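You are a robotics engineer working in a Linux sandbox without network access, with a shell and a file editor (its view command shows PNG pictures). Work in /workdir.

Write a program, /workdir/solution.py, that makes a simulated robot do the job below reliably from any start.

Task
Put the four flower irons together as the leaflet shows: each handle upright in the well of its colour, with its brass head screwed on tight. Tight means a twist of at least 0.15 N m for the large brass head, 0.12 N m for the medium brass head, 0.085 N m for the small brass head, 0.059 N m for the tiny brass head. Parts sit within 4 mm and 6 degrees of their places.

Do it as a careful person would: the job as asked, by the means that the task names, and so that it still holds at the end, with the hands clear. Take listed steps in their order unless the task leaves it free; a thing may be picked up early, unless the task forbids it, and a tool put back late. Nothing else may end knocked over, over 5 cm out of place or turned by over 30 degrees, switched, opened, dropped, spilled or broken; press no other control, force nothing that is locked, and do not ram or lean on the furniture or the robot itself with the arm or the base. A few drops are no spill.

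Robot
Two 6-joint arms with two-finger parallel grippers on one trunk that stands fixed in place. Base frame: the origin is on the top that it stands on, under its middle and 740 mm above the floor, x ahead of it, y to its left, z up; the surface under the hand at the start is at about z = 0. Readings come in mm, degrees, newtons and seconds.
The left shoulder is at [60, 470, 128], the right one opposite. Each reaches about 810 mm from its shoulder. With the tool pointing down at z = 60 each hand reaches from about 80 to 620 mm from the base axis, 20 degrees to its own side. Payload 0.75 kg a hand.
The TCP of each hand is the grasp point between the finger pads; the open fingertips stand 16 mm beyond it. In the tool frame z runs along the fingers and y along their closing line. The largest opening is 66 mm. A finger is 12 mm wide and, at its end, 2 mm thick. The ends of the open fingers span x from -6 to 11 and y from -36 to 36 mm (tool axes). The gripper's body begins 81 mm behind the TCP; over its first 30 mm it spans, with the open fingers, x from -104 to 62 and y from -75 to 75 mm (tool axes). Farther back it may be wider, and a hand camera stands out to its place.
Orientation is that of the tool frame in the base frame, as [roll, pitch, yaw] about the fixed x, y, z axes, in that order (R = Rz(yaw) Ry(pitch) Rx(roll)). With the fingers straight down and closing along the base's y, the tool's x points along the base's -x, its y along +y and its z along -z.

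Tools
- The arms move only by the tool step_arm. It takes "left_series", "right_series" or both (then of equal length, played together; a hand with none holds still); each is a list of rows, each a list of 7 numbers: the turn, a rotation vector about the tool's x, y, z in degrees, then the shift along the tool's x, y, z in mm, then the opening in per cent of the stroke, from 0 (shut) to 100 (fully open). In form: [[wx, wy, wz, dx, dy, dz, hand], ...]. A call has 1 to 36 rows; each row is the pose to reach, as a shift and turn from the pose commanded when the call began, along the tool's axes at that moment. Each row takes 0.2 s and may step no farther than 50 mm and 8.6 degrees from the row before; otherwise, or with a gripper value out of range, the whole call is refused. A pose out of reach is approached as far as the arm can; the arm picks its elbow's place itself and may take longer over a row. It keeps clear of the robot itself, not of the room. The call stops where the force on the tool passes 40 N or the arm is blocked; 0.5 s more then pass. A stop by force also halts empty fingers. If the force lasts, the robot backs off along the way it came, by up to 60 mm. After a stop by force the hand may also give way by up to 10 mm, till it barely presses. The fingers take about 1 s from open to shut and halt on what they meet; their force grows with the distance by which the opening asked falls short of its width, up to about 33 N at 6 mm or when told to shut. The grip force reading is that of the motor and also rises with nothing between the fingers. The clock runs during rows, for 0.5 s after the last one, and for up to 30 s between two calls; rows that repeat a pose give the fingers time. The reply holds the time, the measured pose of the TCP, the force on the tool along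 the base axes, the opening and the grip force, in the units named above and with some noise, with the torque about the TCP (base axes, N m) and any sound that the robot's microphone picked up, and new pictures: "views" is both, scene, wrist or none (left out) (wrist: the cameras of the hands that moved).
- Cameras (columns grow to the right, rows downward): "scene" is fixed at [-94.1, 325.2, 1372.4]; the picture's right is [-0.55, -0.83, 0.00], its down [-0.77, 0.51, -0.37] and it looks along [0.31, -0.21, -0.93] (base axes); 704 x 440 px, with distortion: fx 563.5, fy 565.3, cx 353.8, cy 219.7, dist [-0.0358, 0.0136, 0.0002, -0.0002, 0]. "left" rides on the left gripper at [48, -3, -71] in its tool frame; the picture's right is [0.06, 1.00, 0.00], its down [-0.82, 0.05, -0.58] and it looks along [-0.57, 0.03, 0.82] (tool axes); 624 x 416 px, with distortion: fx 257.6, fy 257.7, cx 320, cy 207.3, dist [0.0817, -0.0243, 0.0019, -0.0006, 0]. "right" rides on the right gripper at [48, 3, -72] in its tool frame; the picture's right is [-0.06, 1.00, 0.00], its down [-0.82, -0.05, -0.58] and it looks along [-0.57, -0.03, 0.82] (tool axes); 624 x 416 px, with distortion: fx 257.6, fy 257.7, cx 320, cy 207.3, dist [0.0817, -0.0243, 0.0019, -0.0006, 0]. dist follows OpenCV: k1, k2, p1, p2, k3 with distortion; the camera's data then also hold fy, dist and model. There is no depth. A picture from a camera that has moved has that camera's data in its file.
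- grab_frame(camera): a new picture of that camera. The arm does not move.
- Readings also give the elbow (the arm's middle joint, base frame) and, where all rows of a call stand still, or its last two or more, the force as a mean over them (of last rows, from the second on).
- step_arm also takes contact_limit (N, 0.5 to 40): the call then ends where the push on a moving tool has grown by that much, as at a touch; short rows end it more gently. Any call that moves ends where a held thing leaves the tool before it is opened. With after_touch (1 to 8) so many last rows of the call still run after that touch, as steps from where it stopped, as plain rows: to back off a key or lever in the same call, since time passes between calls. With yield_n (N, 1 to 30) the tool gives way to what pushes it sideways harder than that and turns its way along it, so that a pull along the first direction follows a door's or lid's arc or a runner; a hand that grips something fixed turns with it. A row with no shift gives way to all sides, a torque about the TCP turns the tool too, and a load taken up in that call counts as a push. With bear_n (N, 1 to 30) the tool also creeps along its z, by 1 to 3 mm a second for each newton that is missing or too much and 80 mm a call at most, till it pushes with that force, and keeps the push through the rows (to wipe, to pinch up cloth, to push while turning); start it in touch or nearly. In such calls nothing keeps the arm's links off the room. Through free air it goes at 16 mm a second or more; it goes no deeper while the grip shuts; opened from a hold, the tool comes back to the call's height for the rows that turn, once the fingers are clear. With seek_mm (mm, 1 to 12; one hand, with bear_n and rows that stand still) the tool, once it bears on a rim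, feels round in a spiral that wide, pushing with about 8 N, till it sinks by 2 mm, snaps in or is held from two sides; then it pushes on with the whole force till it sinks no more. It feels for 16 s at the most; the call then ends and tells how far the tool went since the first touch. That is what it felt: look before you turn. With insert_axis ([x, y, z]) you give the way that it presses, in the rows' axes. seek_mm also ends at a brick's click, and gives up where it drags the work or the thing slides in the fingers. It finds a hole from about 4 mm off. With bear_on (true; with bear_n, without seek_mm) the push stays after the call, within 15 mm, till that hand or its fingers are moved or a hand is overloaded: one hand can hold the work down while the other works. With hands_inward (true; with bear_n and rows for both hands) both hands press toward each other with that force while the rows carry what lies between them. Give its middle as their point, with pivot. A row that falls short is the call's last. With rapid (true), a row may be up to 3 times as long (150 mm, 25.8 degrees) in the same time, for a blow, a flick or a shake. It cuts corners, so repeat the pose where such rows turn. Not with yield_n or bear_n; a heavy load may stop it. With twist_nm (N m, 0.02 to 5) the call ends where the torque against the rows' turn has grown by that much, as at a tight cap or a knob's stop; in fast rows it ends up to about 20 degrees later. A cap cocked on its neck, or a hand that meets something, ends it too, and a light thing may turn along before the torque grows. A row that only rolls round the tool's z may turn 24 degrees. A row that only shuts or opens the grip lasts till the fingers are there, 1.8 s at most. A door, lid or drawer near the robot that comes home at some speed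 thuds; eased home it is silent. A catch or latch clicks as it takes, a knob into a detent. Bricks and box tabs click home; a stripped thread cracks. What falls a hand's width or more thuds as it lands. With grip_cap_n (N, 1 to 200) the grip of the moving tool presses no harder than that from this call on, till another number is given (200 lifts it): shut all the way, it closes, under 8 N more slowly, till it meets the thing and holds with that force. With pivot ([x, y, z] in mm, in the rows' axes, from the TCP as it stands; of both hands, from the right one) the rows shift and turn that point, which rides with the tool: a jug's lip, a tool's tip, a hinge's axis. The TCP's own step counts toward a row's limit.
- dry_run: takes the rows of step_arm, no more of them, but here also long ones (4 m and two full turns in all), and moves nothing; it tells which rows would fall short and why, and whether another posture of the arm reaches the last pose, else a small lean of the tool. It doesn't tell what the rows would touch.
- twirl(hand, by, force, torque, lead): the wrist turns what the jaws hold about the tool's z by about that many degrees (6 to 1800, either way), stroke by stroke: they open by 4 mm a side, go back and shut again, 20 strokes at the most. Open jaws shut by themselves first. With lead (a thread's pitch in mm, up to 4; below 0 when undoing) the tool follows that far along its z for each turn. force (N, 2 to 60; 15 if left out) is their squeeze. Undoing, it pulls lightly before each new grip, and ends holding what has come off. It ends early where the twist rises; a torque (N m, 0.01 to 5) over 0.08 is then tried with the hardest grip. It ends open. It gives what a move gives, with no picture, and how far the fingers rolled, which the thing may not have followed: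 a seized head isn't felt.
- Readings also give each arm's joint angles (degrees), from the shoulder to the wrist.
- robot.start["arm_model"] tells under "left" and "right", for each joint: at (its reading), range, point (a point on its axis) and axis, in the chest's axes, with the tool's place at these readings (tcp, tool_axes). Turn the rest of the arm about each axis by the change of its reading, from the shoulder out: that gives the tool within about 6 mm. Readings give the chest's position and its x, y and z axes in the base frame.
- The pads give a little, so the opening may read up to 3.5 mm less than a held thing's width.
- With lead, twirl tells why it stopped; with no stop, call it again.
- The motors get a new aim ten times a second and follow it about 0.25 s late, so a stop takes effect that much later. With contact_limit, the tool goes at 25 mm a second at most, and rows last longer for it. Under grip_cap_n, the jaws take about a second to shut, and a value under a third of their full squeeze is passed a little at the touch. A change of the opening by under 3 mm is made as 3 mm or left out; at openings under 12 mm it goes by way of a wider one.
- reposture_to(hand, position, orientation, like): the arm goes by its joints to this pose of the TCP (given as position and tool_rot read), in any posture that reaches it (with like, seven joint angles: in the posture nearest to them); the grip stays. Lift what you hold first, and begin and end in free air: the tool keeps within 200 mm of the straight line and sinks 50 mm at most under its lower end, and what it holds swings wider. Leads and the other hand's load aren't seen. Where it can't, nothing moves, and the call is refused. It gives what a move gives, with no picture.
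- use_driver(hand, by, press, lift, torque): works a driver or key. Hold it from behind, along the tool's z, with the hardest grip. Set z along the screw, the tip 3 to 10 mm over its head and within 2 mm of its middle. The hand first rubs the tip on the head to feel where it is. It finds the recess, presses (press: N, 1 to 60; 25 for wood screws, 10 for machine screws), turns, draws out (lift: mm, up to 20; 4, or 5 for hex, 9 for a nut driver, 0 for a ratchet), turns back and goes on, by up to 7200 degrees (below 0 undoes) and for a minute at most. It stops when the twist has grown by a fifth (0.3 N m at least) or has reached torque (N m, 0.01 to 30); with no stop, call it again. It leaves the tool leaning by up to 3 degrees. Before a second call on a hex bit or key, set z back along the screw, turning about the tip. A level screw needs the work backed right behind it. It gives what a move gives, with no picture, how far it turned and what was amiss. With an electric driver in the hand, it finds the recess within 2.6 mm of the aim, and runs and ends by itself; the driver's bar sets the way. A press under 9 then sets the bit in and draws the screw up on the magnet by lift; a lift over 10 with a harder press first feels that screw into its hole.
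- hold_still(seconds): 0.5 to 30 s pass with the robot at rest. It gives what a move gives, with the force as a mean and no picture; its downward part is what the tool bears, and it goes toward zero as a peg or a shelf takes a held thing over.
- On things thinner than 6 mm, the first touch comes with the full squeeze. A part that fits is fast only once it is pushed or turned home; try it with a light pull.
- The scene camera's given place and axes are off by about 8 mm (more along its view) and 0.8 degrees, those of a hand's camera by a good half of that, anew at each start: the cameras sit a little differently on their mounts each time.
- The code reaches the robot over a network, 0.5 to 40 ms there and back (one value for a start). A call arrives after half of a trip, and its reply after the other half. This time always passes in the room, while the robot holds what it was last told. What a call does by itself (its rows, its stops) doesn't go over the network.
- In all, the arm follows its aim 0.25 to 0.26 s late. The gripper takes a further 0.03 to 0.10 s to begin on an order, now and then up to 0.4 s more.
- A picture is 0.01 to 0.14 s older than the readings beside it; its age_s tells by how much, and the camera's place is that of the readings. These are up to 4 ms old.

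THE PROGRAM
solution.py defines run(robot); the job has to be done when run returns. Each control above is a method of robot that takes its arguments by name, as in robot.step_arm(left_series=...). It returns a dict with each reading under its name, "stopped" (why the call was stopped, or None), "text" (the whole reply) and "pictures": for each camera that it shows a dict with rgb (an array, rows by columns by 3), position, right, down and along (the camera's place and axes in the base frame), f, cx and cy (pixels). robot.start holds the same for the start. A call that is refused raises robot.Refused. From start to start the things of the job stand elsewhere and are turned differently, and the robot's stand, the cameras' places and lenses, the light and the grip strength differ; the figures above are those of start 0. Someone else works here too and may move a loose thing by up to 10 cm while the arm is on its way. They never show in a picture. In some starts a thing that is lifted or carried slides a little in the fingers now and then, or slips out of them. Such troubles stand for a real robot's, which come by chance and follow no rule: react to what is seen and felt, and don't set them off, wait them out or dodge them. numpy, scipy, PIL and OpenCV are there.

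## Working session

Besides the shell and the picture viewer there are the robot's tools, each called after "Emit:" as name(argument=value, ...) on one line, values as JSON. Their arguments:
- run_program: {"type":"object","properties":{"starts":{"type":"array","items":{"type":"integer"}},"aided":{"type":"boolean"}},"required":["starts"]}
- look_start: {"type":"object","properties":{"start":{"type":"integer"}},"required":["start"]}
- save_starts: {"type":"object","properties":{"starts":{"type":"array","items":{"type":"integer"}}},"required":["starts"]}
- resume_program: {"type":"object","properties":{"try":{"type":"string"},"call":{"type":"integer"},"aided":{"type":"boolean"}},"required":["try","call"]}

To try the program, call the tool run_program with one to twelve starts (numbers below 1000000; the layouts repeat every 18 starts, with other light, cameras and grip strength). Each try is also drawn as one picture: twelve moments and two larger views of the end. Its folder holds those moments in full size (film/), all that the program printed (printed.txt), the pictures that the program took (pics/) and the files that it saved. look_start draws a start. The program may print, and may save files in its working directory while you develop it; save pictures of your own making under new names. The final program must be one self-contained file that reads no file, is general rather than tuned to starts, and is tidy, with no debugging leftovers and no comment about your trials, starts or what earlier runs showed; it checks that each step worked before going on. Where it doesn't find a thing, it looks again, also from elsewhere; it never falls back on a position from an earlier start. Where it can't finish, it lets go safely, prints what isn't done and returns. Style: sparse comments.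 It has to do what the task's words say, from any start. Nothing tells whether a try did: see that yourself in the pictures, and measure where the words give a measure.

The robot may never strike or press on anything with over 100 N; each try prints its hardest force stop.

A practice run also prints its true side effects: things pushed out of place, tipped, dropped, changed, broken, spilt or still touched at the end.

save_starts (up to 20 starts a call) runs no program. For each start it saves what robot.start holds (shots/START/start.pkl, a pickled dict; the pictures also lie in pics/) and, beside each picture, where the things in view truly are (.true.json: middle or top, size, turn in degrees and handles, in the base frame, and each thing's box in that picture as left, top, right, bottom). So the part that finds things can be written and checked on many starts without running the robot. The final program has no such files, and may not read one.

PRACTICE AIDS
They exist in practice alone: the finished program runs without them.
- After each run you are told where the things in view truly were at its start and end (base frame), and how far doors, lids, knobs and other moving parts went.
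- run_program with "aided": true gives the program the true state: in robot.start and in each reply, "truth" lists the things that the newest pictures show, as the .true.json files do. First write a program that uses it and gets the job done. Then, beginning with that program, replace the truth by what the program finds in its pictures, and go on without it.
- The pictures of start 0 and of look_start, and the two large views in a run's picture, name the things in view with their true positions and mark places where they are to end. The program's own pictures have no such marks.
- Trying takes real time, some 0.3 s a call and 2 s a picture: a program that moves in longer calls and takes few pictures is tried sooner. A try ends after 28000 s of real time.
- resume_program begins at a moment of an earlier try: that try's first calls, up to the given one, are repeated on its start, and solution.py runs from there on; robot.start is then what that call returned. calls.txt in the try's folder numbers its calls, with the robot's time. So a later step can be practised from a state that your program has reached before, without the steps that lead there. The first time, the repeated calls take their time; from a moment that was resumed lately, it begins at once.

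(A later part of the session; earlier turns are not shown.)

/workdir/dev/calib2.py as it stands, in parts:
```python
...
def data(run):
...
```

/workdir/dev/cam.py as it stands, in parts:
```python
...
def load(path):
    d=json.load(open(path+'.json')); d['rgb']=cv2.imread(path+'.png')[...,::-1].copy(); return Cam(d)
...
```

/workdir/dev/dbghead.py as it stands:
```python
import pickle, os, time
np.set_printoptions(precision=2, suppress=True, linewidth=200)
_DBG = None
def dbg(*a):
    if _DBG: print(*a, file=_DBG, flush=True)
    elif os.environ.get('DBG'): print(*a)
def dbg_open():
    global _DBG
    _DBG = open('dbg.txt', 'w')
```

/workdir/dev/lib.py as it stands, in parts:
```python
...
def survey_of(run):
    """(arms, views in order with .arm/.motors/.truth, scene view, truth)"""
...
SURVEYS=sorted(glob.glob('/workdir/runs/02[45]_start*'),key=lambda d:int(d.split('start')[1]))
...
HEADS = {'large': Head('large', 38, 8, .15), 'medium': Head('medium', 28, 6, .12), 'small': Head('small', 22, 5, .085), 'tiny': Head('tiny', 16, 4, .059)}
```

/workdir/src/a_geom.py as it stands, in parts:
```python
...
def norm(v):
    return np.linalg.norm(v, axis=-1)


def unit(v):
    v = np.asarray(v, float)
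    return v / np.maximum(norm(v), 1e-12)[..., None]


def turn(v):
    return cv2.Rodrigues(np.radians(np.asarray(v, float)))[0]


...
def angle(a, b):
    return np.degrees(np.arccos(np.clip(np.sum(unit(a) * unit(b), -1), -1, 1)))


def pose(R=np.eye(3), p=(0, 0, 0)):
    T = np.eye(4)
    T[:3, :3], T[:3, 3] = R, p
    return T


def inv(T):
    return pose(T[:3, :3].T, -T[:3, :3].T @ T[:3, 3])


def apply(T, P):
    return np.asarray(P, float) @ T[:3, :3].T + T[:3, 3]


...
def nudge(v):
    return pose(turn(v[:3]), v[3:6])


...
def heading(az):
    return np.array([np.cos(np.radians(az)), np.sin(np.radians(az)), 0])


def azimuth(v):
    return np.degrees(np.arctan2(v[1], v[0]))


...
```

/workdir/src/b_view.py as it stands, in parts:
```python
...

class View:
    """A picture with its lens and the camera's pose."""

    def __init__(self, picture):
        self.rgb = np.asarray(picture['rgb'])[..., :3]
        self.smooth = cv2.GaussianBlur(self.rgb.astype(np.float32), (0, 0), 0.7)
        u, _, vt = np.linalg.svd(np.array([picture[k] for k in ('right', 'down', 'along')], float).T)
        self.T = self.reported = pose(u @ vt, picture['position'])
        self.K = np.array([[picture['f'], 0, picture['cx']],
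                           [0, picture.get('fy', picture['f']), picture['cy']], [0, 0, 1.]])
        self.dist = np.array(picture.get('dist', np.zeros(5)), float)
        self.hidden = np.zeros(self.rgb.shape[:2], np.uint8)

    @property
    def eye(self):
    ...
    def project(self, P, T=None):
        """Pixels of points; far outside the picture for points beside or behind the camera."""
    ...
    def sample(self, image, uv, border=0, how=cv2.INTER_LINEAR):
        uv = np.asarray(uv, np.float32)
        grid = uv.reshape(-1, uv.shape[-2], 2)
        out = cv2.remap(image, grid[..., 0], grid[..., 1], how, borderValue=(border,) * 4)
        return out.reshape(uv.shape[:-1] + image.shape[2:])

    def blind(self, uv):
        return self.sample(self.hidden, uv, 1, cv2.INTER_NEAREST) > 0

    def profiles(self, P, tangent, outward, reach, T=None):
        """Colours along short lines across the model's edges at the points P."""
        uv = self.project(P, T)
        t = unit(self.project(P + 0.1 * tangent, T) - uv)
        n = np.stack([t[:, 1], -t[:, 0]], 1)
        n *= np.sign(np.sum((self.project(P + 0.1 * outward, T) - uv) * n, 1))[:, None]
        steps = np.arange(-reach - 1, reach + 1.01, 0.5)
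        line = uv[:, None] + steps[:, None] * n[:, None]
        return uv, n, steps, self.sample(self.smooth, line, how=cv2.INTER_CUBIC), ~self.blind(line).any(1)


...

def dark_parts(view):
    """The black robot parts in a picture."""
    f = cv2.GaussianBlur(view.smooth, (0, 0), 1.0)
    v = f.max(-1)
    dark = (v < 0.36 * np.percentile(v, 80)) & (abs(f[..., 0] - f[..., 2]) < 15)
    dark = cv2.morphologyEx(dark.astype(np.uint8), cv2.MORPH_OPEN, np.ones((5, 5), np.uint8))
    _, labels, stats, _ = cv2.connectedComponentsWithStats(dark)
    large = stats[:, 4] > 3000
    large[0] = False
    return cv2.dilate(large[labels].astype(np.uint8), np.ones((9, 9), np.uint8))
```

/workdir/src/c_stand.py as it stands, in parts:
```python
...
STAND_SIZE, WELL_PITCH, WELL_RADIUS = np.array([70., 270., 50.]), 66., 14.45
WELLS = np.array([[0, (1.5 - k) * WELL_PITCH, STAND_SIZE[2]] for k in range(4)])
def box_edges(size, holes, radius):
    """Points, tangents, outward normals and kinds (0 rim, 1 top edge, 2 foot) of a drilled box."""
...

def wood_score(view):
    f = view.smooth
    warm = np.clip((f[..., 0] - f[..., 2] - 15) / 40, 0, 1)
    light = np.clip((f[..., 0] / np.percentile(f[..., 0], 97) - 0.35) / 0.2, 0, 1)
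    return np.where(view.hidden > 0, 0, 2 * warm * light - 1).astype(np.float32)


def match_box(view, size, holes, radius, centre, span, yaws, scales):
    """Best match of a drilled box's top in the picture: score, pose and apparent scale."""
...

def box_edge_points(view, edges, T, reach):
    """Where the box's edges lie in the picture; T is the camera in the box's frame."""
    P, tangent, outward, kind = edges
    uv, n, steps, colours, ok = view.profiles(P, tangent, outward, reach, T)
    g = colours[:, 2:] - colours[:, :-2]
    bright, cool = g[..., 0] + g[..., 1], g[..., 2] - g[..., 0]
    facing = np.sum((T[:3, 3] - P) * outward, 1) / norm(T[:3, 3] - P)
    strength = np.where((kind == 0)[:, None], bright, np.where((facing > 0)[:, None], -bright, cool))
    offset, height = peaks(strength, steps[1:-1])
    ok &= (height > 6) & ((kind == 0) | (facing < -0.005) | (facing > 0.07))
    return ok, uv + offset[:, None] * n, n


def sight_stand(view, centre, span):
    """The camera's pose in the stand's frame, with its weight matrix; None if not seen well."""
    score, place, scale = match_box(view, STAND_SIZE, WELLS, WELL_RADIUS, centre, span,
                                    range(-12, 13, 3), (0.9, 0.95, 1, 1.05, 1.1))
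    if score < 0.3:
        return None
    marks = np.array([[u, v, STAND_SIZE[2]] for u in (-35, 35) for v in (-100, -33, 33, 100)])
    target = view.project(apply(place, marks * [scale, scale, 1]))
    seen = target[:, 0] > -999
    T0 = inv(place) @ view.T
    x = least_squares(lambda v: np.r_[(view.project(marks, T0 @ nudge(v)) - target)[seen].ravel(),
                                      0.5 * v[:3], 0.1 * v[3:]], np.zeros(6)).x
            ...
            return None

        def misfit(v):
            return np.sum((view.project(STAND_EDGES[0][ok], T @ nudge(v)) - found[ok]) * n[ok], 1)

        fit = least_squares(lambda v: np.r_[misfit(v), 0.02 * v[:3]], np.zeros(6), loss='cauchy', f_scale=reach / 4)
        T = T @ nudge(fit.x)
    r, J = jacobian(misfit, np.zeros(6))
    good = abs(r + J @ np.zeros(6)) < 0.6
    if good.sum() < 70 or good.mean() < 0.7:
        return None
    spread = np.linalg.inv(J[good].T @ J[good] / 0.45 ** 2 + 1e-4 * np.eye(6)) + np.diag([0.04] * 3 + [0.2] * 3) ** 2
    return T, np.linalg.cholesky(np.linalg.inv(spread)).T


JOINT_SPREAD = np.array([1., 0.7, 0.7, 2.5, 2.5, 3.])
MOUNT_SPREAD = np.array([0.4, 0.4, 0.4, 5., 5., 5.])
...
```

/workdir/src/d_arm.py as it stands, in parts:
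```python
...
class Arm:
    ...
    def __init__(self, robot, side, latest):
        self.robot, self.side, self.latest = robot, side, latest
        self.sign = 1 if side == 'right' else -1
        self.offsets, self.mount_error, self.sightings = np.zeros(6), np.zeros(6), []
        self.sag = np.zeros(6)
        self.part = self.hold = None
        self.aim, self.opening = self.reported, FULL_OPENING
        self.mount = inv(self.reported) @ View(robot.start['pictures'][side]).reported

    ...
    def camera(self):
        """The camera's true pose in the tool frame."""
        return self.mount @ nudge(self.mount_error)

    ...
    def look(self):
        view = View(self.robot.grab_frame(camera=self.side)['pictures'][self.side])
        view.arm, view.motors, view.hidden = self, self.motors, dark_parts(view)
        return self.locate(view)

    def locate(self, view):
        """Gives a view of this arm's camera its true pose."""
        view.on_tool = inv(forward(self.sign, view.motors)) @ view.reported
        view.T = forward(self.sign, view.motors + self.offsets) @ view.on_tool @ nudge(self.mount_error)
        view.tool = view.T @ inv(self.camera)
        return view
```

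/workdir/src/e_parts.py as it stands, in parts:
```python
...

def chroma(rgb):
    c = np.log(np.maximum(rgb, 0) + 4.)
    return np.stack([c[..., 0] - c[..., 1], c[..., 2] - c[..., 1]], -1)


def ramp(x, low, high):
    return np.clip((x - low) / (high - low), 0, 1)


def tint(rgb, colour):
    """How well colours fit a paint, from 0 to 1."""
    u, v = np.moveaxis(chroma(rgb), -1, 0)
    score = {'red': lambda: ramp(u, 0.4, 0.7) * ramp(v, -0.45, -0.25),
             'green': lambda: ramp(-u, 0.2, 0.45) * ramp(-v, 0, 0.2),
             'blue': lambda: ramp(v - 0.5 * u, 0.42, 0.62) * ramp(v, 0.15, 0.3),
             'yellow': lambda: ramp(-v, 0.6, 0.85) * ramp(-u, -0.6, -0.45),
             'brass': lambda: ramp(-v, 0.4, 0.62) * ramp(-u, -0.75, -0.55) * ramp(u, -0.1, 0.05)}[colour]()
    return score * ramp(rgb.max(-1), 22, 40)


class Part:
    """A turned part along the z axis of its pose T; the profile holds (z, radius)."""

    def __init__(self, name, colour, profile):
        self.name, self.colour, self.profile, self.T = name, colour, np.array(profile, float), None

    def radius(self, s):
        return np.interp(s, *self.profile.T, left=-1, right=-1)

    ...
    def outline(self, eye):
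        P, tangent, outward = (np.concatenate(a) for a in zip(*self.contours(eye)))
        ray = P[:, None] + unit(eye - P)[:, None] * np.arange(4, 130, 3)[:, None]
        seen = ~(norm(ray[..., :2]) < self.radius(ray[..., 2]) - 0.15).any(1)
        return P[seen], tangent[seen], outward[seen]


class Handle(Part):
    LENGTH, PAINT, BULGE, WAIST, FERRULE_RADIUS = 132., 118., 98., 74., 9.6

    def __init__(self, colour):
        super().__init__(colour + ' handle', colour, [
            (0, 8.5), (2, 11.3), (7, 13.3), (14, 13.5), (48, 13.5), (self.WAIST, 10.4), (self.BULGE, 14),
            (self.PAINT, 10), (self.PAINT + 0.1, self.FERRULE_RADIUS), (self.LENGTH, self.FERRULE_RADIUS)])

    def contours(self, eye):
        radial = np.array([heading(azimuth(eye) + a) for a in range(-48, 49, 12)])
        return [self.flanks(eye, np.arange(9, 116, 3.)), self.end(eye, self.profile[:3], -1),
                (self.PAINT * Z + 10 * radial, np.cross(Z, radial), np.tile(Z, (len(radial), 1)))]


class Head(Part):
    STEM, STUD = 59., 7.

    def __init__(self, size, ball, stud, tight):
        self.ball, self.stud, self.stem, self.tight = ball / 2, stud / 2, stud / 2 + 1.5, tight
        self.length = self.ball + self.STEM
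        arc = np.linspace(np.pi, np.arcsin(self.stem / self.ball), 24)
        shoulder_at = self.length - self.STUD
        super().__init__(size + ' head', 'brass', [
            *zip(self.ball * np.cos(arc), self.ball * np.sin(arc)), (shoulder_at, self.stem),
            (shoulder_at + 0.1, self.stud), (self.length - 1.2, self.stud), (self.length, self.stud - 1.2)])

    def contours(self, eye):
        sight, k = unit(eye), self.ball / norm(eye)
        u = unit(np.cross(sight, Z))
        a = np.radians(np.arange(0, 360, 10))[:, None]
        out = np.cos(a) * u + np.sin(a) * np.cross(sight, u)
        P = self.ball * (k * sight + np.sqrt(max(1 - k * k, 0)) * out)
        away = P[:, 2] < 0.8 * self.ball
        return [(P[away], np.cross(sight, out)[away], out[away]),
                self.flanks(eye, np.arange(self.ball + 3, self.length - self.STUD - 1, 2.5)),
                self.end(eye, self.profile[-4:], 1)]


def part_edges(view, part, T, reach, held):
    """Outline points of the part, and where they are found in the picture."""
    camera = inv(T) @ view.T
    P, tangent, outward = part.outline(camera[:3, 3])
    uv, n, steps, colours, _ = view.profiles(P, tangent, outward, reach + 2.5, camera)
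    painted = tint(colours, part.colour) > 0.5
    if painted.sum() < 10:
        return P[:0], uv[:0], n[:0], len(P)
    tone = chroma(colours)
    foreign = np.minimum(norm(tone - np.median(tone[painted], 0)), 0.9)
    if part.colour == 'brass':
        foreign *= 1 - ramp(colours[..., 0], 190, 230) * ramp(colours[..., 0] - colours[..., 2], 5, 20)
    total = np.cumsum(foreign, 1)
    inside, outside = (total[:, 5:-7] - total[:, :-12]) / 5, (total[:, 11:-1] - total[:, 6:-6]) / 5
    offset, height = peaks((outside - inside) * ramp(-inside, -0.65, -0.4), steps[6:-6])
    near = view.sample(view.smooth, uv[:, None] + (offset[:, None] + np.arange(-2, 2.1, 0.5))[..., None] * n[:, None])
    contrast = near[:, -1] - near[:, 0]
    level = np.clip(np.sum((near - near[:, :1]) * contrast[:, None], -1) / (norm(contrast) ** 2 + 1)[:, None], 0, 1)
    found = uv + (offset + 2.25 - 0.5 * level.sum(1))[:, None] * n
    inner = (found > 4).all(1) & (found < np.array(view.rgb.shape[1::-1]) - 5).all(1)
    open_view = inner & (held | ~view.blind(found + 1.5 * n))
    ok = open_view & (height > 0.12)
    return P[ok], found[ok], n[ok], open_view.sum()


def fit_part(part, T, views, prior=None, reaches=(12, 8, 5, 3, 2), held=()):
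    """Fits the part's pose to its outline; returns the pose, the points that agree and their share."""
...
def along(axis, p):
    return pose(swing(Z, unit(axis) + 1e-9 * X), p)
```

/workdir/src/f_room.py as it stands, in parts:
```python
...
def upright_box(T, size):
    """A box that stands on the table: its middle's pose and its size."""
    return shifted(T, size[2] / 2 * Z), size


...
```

View /tmp/a.png

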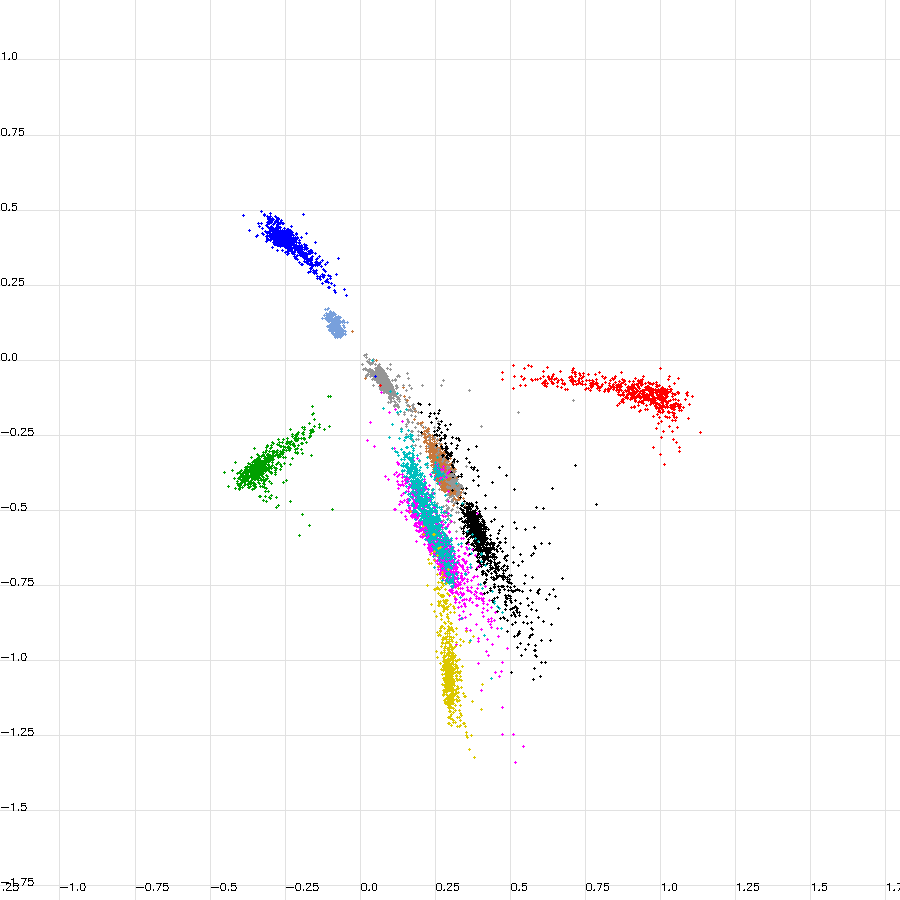

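```bash
cd /workdir && python3 - <<'EOF'
s=open('src/b_view.py').read()
s=s.replace('''        self.rgb = np.asarray(picture['rgb'])[..., :3]
        self.smooth = cv2.GaussianBlur(self.rgb.astype(np.float32), (0, 0), 0.7)
''','''        self.rgb = np.asarray(picture['rgb'])[..., :3]
        self.balance(np.ones(3))
''')
s=s.replace('''        self.hidden = np.zeros(self.rgb.shape[:2], np.uint8)

''','''        self.hidden, self.boxes = dark_parts(self.smooth), []

    def balance(self, gain):
        self.gain, self.paints = gain, {}
        self.smooth = cv2.GaussianBlur(self.rgb.astype(np.float32), (0, 0), 0.7) * gain.astype(np.float32)

    def paint(self, colour):
        """Where the picture has this colour, with highlights filled in."""
        if colour not in self.paints:
            self.paints[colour] = cv2.morphologyEx(tint(self.smooth, colour), cv2.MORPH_CLOSE, np.ones((3, 3)))
        return self.paints[colour]

''')
s=s.replace('''    def profiles(self''','''    def sees(self, P):
        """Whether points are in the picture, and neither behind the robot nor behind a box."""
        seen = ~self.blind(self.project(P))
        for T, size in self.boxes:
            eye, half = apply(inv(T), self.eye), np.divide(size, 2) - 1
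            ray = apply(inv(T), P) - eye + 1e-9
            a, b = (-half - eye) / ray, (half - eye) / ray
            seen &= np.maximum(np.minimum(a, b).max(-1), 0) > np.minimum(np.maximum(a, b).min(-1), 1)
        return seen

    def profiles(self''')
s=s.replace('''def dark_parts(view):
    """The black robot parts in a picture."""
    f = cv2.GaussianBlur(view.smooth, (0, 0), 1.0)''','''def dark_parts(rgb):
    """The black robot parts in a picture."""
    f = cv2.GaussianBlur(rgb, (0, 0), 1.0)''')
s=s.replace('''class View:''','''def chroma(rgb):
    c = np.log(np.maximum(rgb, 0) + 4.)
    return np.stack([c[..., 0] - c[..., 1], c[..., 2] - c[..., 1]], -1)


def ramp(x, low, high):
    """0 at low, 1 at high."""
    return np.clip((x - low) / (high - low), 0, 1)


WOOD = np.array([0.22, -0.32])


def tint(rgb, colour):
    """How well colours fit a material, from 0 to 1, where the stand has the chroma WOOD."""
    u, v = np.moveaxis(chroma(rgb), -1, 0)
    hue, value = u + 0.42 * v, rgb.max(-1)
    score = {'red': lambda: ramp(hue, 0.25, 0.4) * ramp(v, -0.45, -0.3),
             'green': lambda: ramp(u, -0.08, -0.2) * ramp(v, 0.02, -0.08),
             'blue': lambda: ramp(v, 0.25, 0.33),
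             'yellow': lambda: ramp(v, -0.5, -0.7) * ramp(hue, -0.04, -0.1),
             'brass': lambda: ramp(v, -0.12, -0.28) * ramp(hue, 0.075, 0.025) * ramp(hue, -0.16, -0.1),
             'paper': lambda: ramp(abs(u - v), 0.2, 0.12),
             'wood': lambda: ramp(u - v, 0.15, 0.35) * ramp(value / np.percentile(value, 97), 0.35, 0.55)}[colour]()
    return score * ramp(value, 22, 40)


class View:''')
open('src/b_view.py','w').write(s)

s=open('src/e_parts.py').read()
s=s[:s.index('def chroma')]+s[s.index('class Part'):]
open('src/e_parts.py','w').write(s)

s=open('src/d_arm.py').read()
s=s.replace("view.arm, view.motors, view.hidden = self, self.motors, dark_parts(view)","view.arm, view.motors = self, self.motors")
s=s.replace('''        """Gives a view of this arm's camera its true pose."""
''','''        """Gives a view of this arm's camera its true pose and colours."""
        if (view.gain != self.gain).any():
            view.balance(self.gain)
''')
s=s.replace("        self.sag = np.zeros(6)\n","        self.sag, self.gain = np.zeros(6), np.ones(3)\n")
open('src/d_arm.py','w').write(s)

s=open('src/c_stand.py').read()
i=s.index('def wood_score'); j=s.index('def box_edge_points')
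s=s[:i]+'''def best_match(views, colour, z, centre, span, size, template, yaws, scales=(1,), ignore=None):
    """Lays a template over the views' map of a level plane; returns score, pose and apparent scale."""
    res, half = 2., size[1] / 2 + 36
    gx, gy = np.meshgrid(*[c + np.arange(-s - half, s + half + 0.1, res) for c, s in zip(centre, span)], indexing='ij')
    P, total, count = np.stack([gx, gy, np.full(gx.shape, z)], -1), 0, 0
    for view in views:
        uv = view.project(P)
        seen = ~view.blind(uv)
        total, count = total + seen * (2 * view.sample(view.paint(colour), uv) - 1), count + seen
    plan = total / np.maximum(count, 1)
    if ignore:
        plan[ignore(P)] = -0.5
    tx, ty = np.meshgrid(*[np.arange(-half, half + 0.1, res)] * 2, indexing='ij')
    best = (-np.inf,)
    for yaw in yaws:
        for scale in scales:
            c, s = heading(yaw)[:2] / scale
            u, v = tx * c + ty * s, ty * c - tx * s
            weights = template(u, v, np.maximum(abs(u) - size[0] / 2, abs(v) - size[1] / 2))
            score = cv2.matchTemplate(plan.astype(np.float32), weights.astype(np.float32), cv2.TM_CCORR)
            score *= res ** 2 / (scale * size[0] * size[1])
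            i, j = np.unravel_index(score.argmax(), score.shape)
            if score[i, j] > best[0]:
                best = (score[i, j], pose(turn(yaw * Z), [gx[i, j] + half, gy[i, j] + half, 0]), scale)
    return best


def plain_top(u, v, outside):
    return np.where(outside < 0, 1., np.where(outside < 10, -0.5, 0))


def stand_top(u, v, outside):
    in_well = np.hypot(u[..., None], v[..., None] - WELLS[:, 1]).min(-1) < WELL_RADIUS
    return np.where(in_well, -4, plain_top(u, v, outside))


'''+s[j:]
s=s.replace('''    score, place, scale = match_box(view, STAND_SIZE, WELLS, WELL_RADIUS, centre, span,
                                    range(-12, 13, 3), (0.9, 0.95, 1, 1.05, 1.1))''','''    score, place, scale = best_match([view], 'wood', STAND_SIZE[2], centre, (span, span), STAND_SIZE, stand_top,
                                     range(-12, 13, 3), (0.9, 0.95, 1, 1.05, 1.1))''')
s=s.replace("good = abs(r + J @ np.zeros(6)) < 0.6","good = abs(r) < 0.6")
s=s.replace('''JOINT_SPREAD =''','''def white_balance(views, stand):
    """The gains that give the stand's top the chroma WOOD."""
    P = apply(stand, [[x, y, STAND_SIZE[2]] for x in (-26, 26) for y in range(-120, 121, 10)])
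    tones = [chroma(v.sample(v.smooth, v.project(P)) / v.gain)[~v.blind(v.project(P))] for v in views]
    red, blue = np.exp(WOOD - np.median(np.concatenate(tones), 0))
    return np.array([red, 1, blue])


JOINT_SPREAD =''')
open('src/c_stand.py','w').write(s)
EOF
cat > src/g_find.py <<'EOF'


# ----------------------------------------------------------- finding things

BLOCK_SIZE, LEAFLET_WIDTH = np.array([70., 240., 42.]), 420.
BLOCK_EDGES = box_edges(BLOCK_SIZE, [], 0)
TABLE_MIDDLE, TABLE_SPAN = np.array([290., 0.]), np.array([330., 640.])


def find_leaflet(views):
    """The middle of the leaflet's lower edge, with x pointing away from the robot."""
    def foot(u, v, outside):
        return np.where(abs(u) > 20, 0, np.where(abs(v) < LEAFLET_WIDTH / 2, np.sign(u), -1. * (u > 0) * (outside < 30)))

    score, place, _ = best_match([v for v in views if v.eye[2] > 200], 'paper', 0, (480, 30), (130, 220),
                                 (40, LEAFLET_WIDTH), foot, range(-24, 25, 2))
    dbg('leaflet', score, place[:2, 3], azimuth(place[:, 0]))  #DBG
    return place if score > 0.4 else None


def find_block(views, stand):
    score, place, _ = best_match([v for v in views if v.eye[2] > 200], 'wood', BLOCK_SIZE[2], TABLE_MIDDLE,
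                                 (260, 480), BLOCK_SIZE, plain_top, range(-90, 90, 4),
                                 ignore=lambda P: (abs(apply(inv(stand), P)) < STAND_SIZE / 2 + [6, 6, 99]).all(-1))
    if score < 0.55:
        return None
    for reach in (6, 4, 3, 2):
        edges = [box_edge_points(v, BLOCK_EDGES, inv(place) @ v.T, reach) for v in views]

        def moved(x):
            return place @ nudge([0, 0, *x, 0])

        def misfit(x):
            P = apply(moved(x), BLOCK_EDGES[0])
            return np.concatenate([0.1 * x] + [np.sum((v.project(P) - uv) * n, 1)[ok] for v, (ok, uv, n) in zip(views, edges)])

        place = moved(least_squares(misfit, np.zeros(3), loss='cauchy', f_scale=reach / 4).x)
    dbg('block', score, place[:2, 3], azimuth(place[:, 0]))  #DBG
    return place


def ball_votes(views, part, C):
    """How well a ball of the part's colour and girth at each of the places C fits the views."""
    a = np.radians(np.arange(0, 360, 30))[:, None]
    rings = np.repeat([[0.65 * part.girth], [1.1 * part.girth + 2.5]], 12, 0)
    total = np.zeros(len(C))
    for view in views:
        seen = view.sees(C)
        if seen.any():
            sight = unit(C[seen] - view.eye)[:, None]
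            u = unit(np.cross(sight, view.T[:3, 1]))
            P = C[seen, None] + rings * np.tile(np.cos(a) * u + np.sin(a) * np.cross(sight, u), (2, 1))
            paint = view.sample(view.paint(part.colour), view.project(P))
            weight = ramp(norm(C[seen] - view.eye), 750, 300)
            total[seen] += weight * (paint[:, :12].mean(1) - part.roundness * paint[:, 12:].mean(1) - 0.25)
    return total


def shaft_votes(views, part, origins, axes):
    """How well the part's shaft fits the views at each of these poses."""
    s = np.linspace(*part.shaft, 10)
    r = part.radius(s)
    across = np.concatenate([0.5 * r, -0.5 * r, r + 3.5, -r - 3.5])[:, None]
    spine = origins[:, None] + np.tile(s, 4)[:, None] * axes[:, None]
    total = np.zeros(len(axes))
    for view in views:
        side = unit(np.cross(axes, origins - view.eye))
        paint = view.sample(view.paint(part.colour), view.project(spine + across * side[:, None])).reshape(-1, 4, 10)
        fits = (paint[:, 0] + paint[:, 1] - paint[:, 2] - paint[:, 3]) / 2 - 0.15
        total += ramp(norm(origins - view.eye), 750, 300) * (fits * view.sees(spine[:, :10])).mean(1)
    return total


def blob_places(views, part):
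    """Places along the lines of sight through the thickest points of the part's colour."""
    places = [np.zeros((0, 3))]
    for view in views:
        mask = cv2.morphologyEx((view.paint(part.colour) > 0.4).astype(np.uint8), cv2.MORPH_CLOSE, np.ones((5, 5)))
        depth = cv2.distanceTransform(mask, cv2.DIST_L2, 5)
        rows, columns = np.nonzero((depth > 2) & (depth >= cv2.dilate(depth, np.ones((11, 11)))))
        order = np.argsort(-depth[rows, columns])[:60]
        if len(order):
            rows, columns = rows[order], columns[order]
            rays = view.rays(np.c_[columns, rows])
            ranges = np.arange(60, 700, 6.)
            P = view.eye + rays[:, None] * ranges[:, None]
            size = (depth[rows, columns][:, None] + 0.5) * ranges * (rays @ view.T[:3, 2])[:, None] / view.K[0, 0]
            places.append(P[(size > 0.5 * part.girth) & (size < 1.4 * part.girth)])
    P = np.concatenate(places)
    return P[(P[:, 2] > part.girth - 5) & (P[:, 2] < 125) & (abs(P[:, :2] - TABLE_MIDDLE) < TABLE_SPAN).all(1)]


def find_part(views, part, allowed):
    """The part's likeliest pose, or None. allowed tells at which places it may be."""
    rng = np.random.default_rng(0)
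    C = blob_places(views, part)
    C = C[allowed(C)]
    votes, found = ball_votes(views, part, C), []
    while len(found) < 3 and len(C) and votes.max() > max([0.2] + [0.5 * f[0] for f in found]):
        c = C[votes.argmax()]
        votes[norm(C - c) < part.length] = 0
        for spread in (3, 1.5):
            near = np.maximum(c + spread * rng.normal(size=(100, 3)), [-999, -999, part.girth - 4])
            fits = ball_votes(views, part, near)
            c = near[fits.argmax()]
        seeing = [v for v in views if norm(v.eye - c) < 600 and v.sees(c + 10 * np.r_[np.eye(3), -np.eye(3)]).any()]
        axes = unit(rng.normal(size=(2500, 3)))
        origins = c - axes * rng.uniform(*part.thick, (2500, 1))
        for spread in (1, 0.5, 0.25):
            above = np.minimum(origins[:, 2], origins[:, 2] + part.length * axes[:, 2]) > -2
            shaft = np.where(above, shaft_votes(seeing, part, origins, axes), -99)
            best = np.repeat(np.argsort(-shaft)[:8], 40)
            T = along(axes[best[0]], origins[best[0]])
            jitter = spread * rng.normal(size=(2, len(best), 3))
            middle = origins[best] + np.mean(part.thick) * axes[best] + np.ptp(part.thick) / 20 * jitter[0]
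            axes = unit(axes[best] + 0.08 * jitter[1])
            origins = middle - np.mean(part.thick) * axes
        found.append((fits.max(), shaft.max(), T, seeing))
        dbg('   candidate', part.name, c, T[:3, 2], fits.max(), shaft.max(), len(seeing))  #DBG
    if not found:
        return None
    _, _, T, seeing = max(found, key=lambda f: f[0] + f[1])
    fits = [fit_part(part, M, seeing, lambda N, M=M: np.r_[(N - M)[:3, 3] / 5, (N - M)[:3, 2] / 0.1], (6, 4, 3, 2))
            for M in part.lookalikes(T)]
    T, agree, share = max(fits, key=lambda f: f[1])
    dbg('   found', part.name, T[:3, 3], T[:3, 2], [(f[1], round(f[2], 2)) for f in fits])  #DBG
    return T if agree >= 20 else None
EOF
python3 - <<'EOF'
s=open('/workdir/src/e_parts.py').read()
s=s.replace('''    def __init__(self, colour):
        super()''','''    length, girth, roundness, shaft, thick = LENGTH, 12., 0.6, (4, 114), (10, 105)

    def __init__(self, colour):
        super()''').replace("74., 9.6\n\n    length","74., 9.6\n    length")
s=s.replace('''    def contours(self, eye):
        radial''','''    def lookalikes(self, T):
        return [T, T @ pose(turn(180 * X), self.PAINT * Z)]

    def contours(self, eye):
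        radial''')
s=s.replace('''    STEM, STUD = 59., 7.
''','''    STEM, STUD = 59., 7.
    roundness, thick = 1., (0, 0)
''')
s=s.replace('''        arc = np.linspace''','''        self.girth, self.shaft = self.ball, (self.ball + 5, self.length - self.STUD)
        arc = np.linspace''')
s=s.replace('''    def contours(self, eye):
        sight, k''','''    def lookalikes(self, T):
        return [T]

    def contours(self, eye):
        sight, k''')
s=s.replace('''    P, tangent, outward = part.outline(camera[:3, 3])
''','''    P, tangent, outward = part.outline(camera[:3, 3])
''')
open('/workdir/src/e_parts.py','w').write(s)
EOF
cat >> dev/lib.py <<'EOF'
def dataset(run):
    arms,V,sc,truth=survey_of(run); D=pickle.load(open(run+'/data.pkl','rb'))
    for a,c in zip(arms,D['cal']): a.offsets,a.mount_error,a.sightings=c
    for v in V: v.arm.locate(v)
    for a in arms: a.gain=white_balance([v for v in V if v.arm is a],D['stand'])
    for v in V: v.arm.locate(v)
    return arms,V,D
EOF
cat > dev/tfind.py <<'EOF'
exec(open('/workdir/dev/lib.py').read())
import sys
for r in map(int,sys.argv[1:]):
    arms,V,D=dataset(SURVEYS[r]); st=D['stand']; truth=D['truth']; t0=time.time()
    off=np.median([apply(D['parts'][c],[0,0,66])-truth[c+' iron handle']['centre'] for c in('red','green','blue','yellow')],0)*[1,1,0]
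    leaf=find_leaflet(V); t=truth['leaflet']; line='%2d'%r
    line+=' leaf '+('None' if leaf is None else '%s %.0f'%(np.round(apply(inv(leaf),np.array(t['centre'])+off)[:2]-[96,0]).astype(int),azimuth(leaf[:,0])-t['yaw']-90))
    block=find_block(V,st); t=truth['drilled block']
    line+=' block '+('None' if block is None else '%s %.0f'%(np.round(block[:2,3]-t['centre'][:2]-off[:2]).astype(int),(azimuth(block[:,0])-t['yaw'])%180-90))
    boxes=[upright_box(st,STAND_SIZE)]+([] if block is None else [upright_box(block,BLOCK_SIZE)])
    for v in V: v.boxes=boxes
    taken=np.zeros((0,3)); t1=time.time()
    def allowed(C):
        ok=(norm(C[:,None]-taken)>22).all(1)
        for T,size in boxes: ok&=(abs(apply(inv(T),C))>size/2).any(1)
        L=apply(inv(leaf),C); return ok&~((L[:,0]>L[:,2]*.45-8)&(abs(L[:,1])<215))
    for name,part in [(c,Handle(c)) for c in('red','green','blue','yellow')]+list(HEADS.items()):
        T=find_part(V,part,allowed)
        if T is None: line+=' %s None'%name[0]; continue
        taken=np.r_[taken,apply(T,np.arange(0,part.length,10)[:,None]*Z)]
        t=truth[name+(' brass head' if name in HEADS else ' iron handle')]; c=apply(T,[0,0,29 if name in HEADS else 66]); e=c-t['centre']-off
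        tilt=angle(T[:3,2],-Z); yaw=(azimuth(T[:,2])-t['yaw']-(0 if name in HEADS else 90)+180)%360-180
        line+=' %s %.0f/%.0f/%.0f'%(name[0],norm(e),tilt-t['tilt'],yaw if t['tilt']>30 else 0)
    print(line,'t %.1f %.1f'%(t1-t0,time.time()-t1),flush=True)
EOF
export OMP_NUM_THREADS=1 OPENBLAS_NUM_THREADS=1; DBG=1 python3 dev/tfind.py 0
```

```text
leaflet 0.93799216 [538.  38.] 0.0
block 1.0528181 [ 248.6  -301.18] -9.682543585823847
   candidate red handle [365.06 293.65  22.63] [ 0.9   0.43 -0.01] 4.430288994559121 5.64536209930449 11
   found red handle [357.77 291.59  22.35] [ 0.9   0.44 -0.02] [(672, np.float64(0.86)), (466, np.float64(0.58))]
   candidate green handle [313.89 403.08  23.99] [0.89 0.45 0.05] 2.340390086205165 2.5800905554376454 6
   candidate green handle [305.28  47.18  29.23] [-0.14  0.99  0.09] 1.5283487194654943 0.9577465987288496 15
   found green handle [304.62 399.92  20.89] [ 0.9   0.44 -0.  ] [(346, np.float64(0.86)), (237, np.float64(0.58))]
   candidate blue handle [392.25 243.4   21.76] [0.91 0.41 0.01] 5.473842545472255 6.475136885194846 13
   found blue handle [384.2  237.2   22.17] [ 0.9   0.44 -0.01] [(788, np.float64(0.88)), (497, np.float64(0.54))]
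   candidate yellow handle [424.28 391.79  23.01] [ 0.9   0.44 -0.01] 2.910502607287388 3.4336007353320714 9
   found yellow handle [331.28 345.83  20.81] [0.9  0.44 0.  ] [(462, np.float64(0.73)), (268, np.float64(0.42))]
   candidate large head [442.55 -84.61  22.95] [-0.88  0.37 -0.3 ] 8.302566718092773 5.802727745117741 15
   found large head [444.91 -86.69  18.35] [-0.9   0.41 -0.18] [(620, np.float64(0.54))]
   candidate medium head [ 387.02 -179.95   11.22] [ 0.95 -0.29 -0.14] 4.437549525488763 5.227005226205003 12
   found medium head [ 390.37 -178.3    12.16] [ 0.92 -0.35 -0.17] [(368, np.float64(0.43))]
   candidate small head [ 410.08 -394.2    14.86] [ 0.36  0.93 -0.11] 2.164078361974137 2.0398544469536493 4
   found small head [ 409.83 -396.82   15.4 ] [ 0.34  0.94 -0.09] [(221, np.float64(0.74))]
   candidate tiny head [ 243.01 -329.98   75.11] [ 0.19 -0.47 -0.86] 1.8876760494816973 0.5636144670491974 5
   candidate tiny head [303.68 -61.41  30.47] [ 0.05 -0.87 -0.48] 1.0851481482373924 0.6053294333893008 17
   found tiny head [ 243.69 -329.74   74.8 ] [ 0.24 -0.44 -0.86] [(119, np.float64(0.34))]
 0 leaf [-1  0] -1 block [ 1 -2] 0 r 1/-1/0 g 2/-0/-0 b 1/-1/0 y 1/0/-0 l 2/1/0 m 178/-1/-88 s 183/2/87 t 16/30/0 t 1.3 7.5
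```

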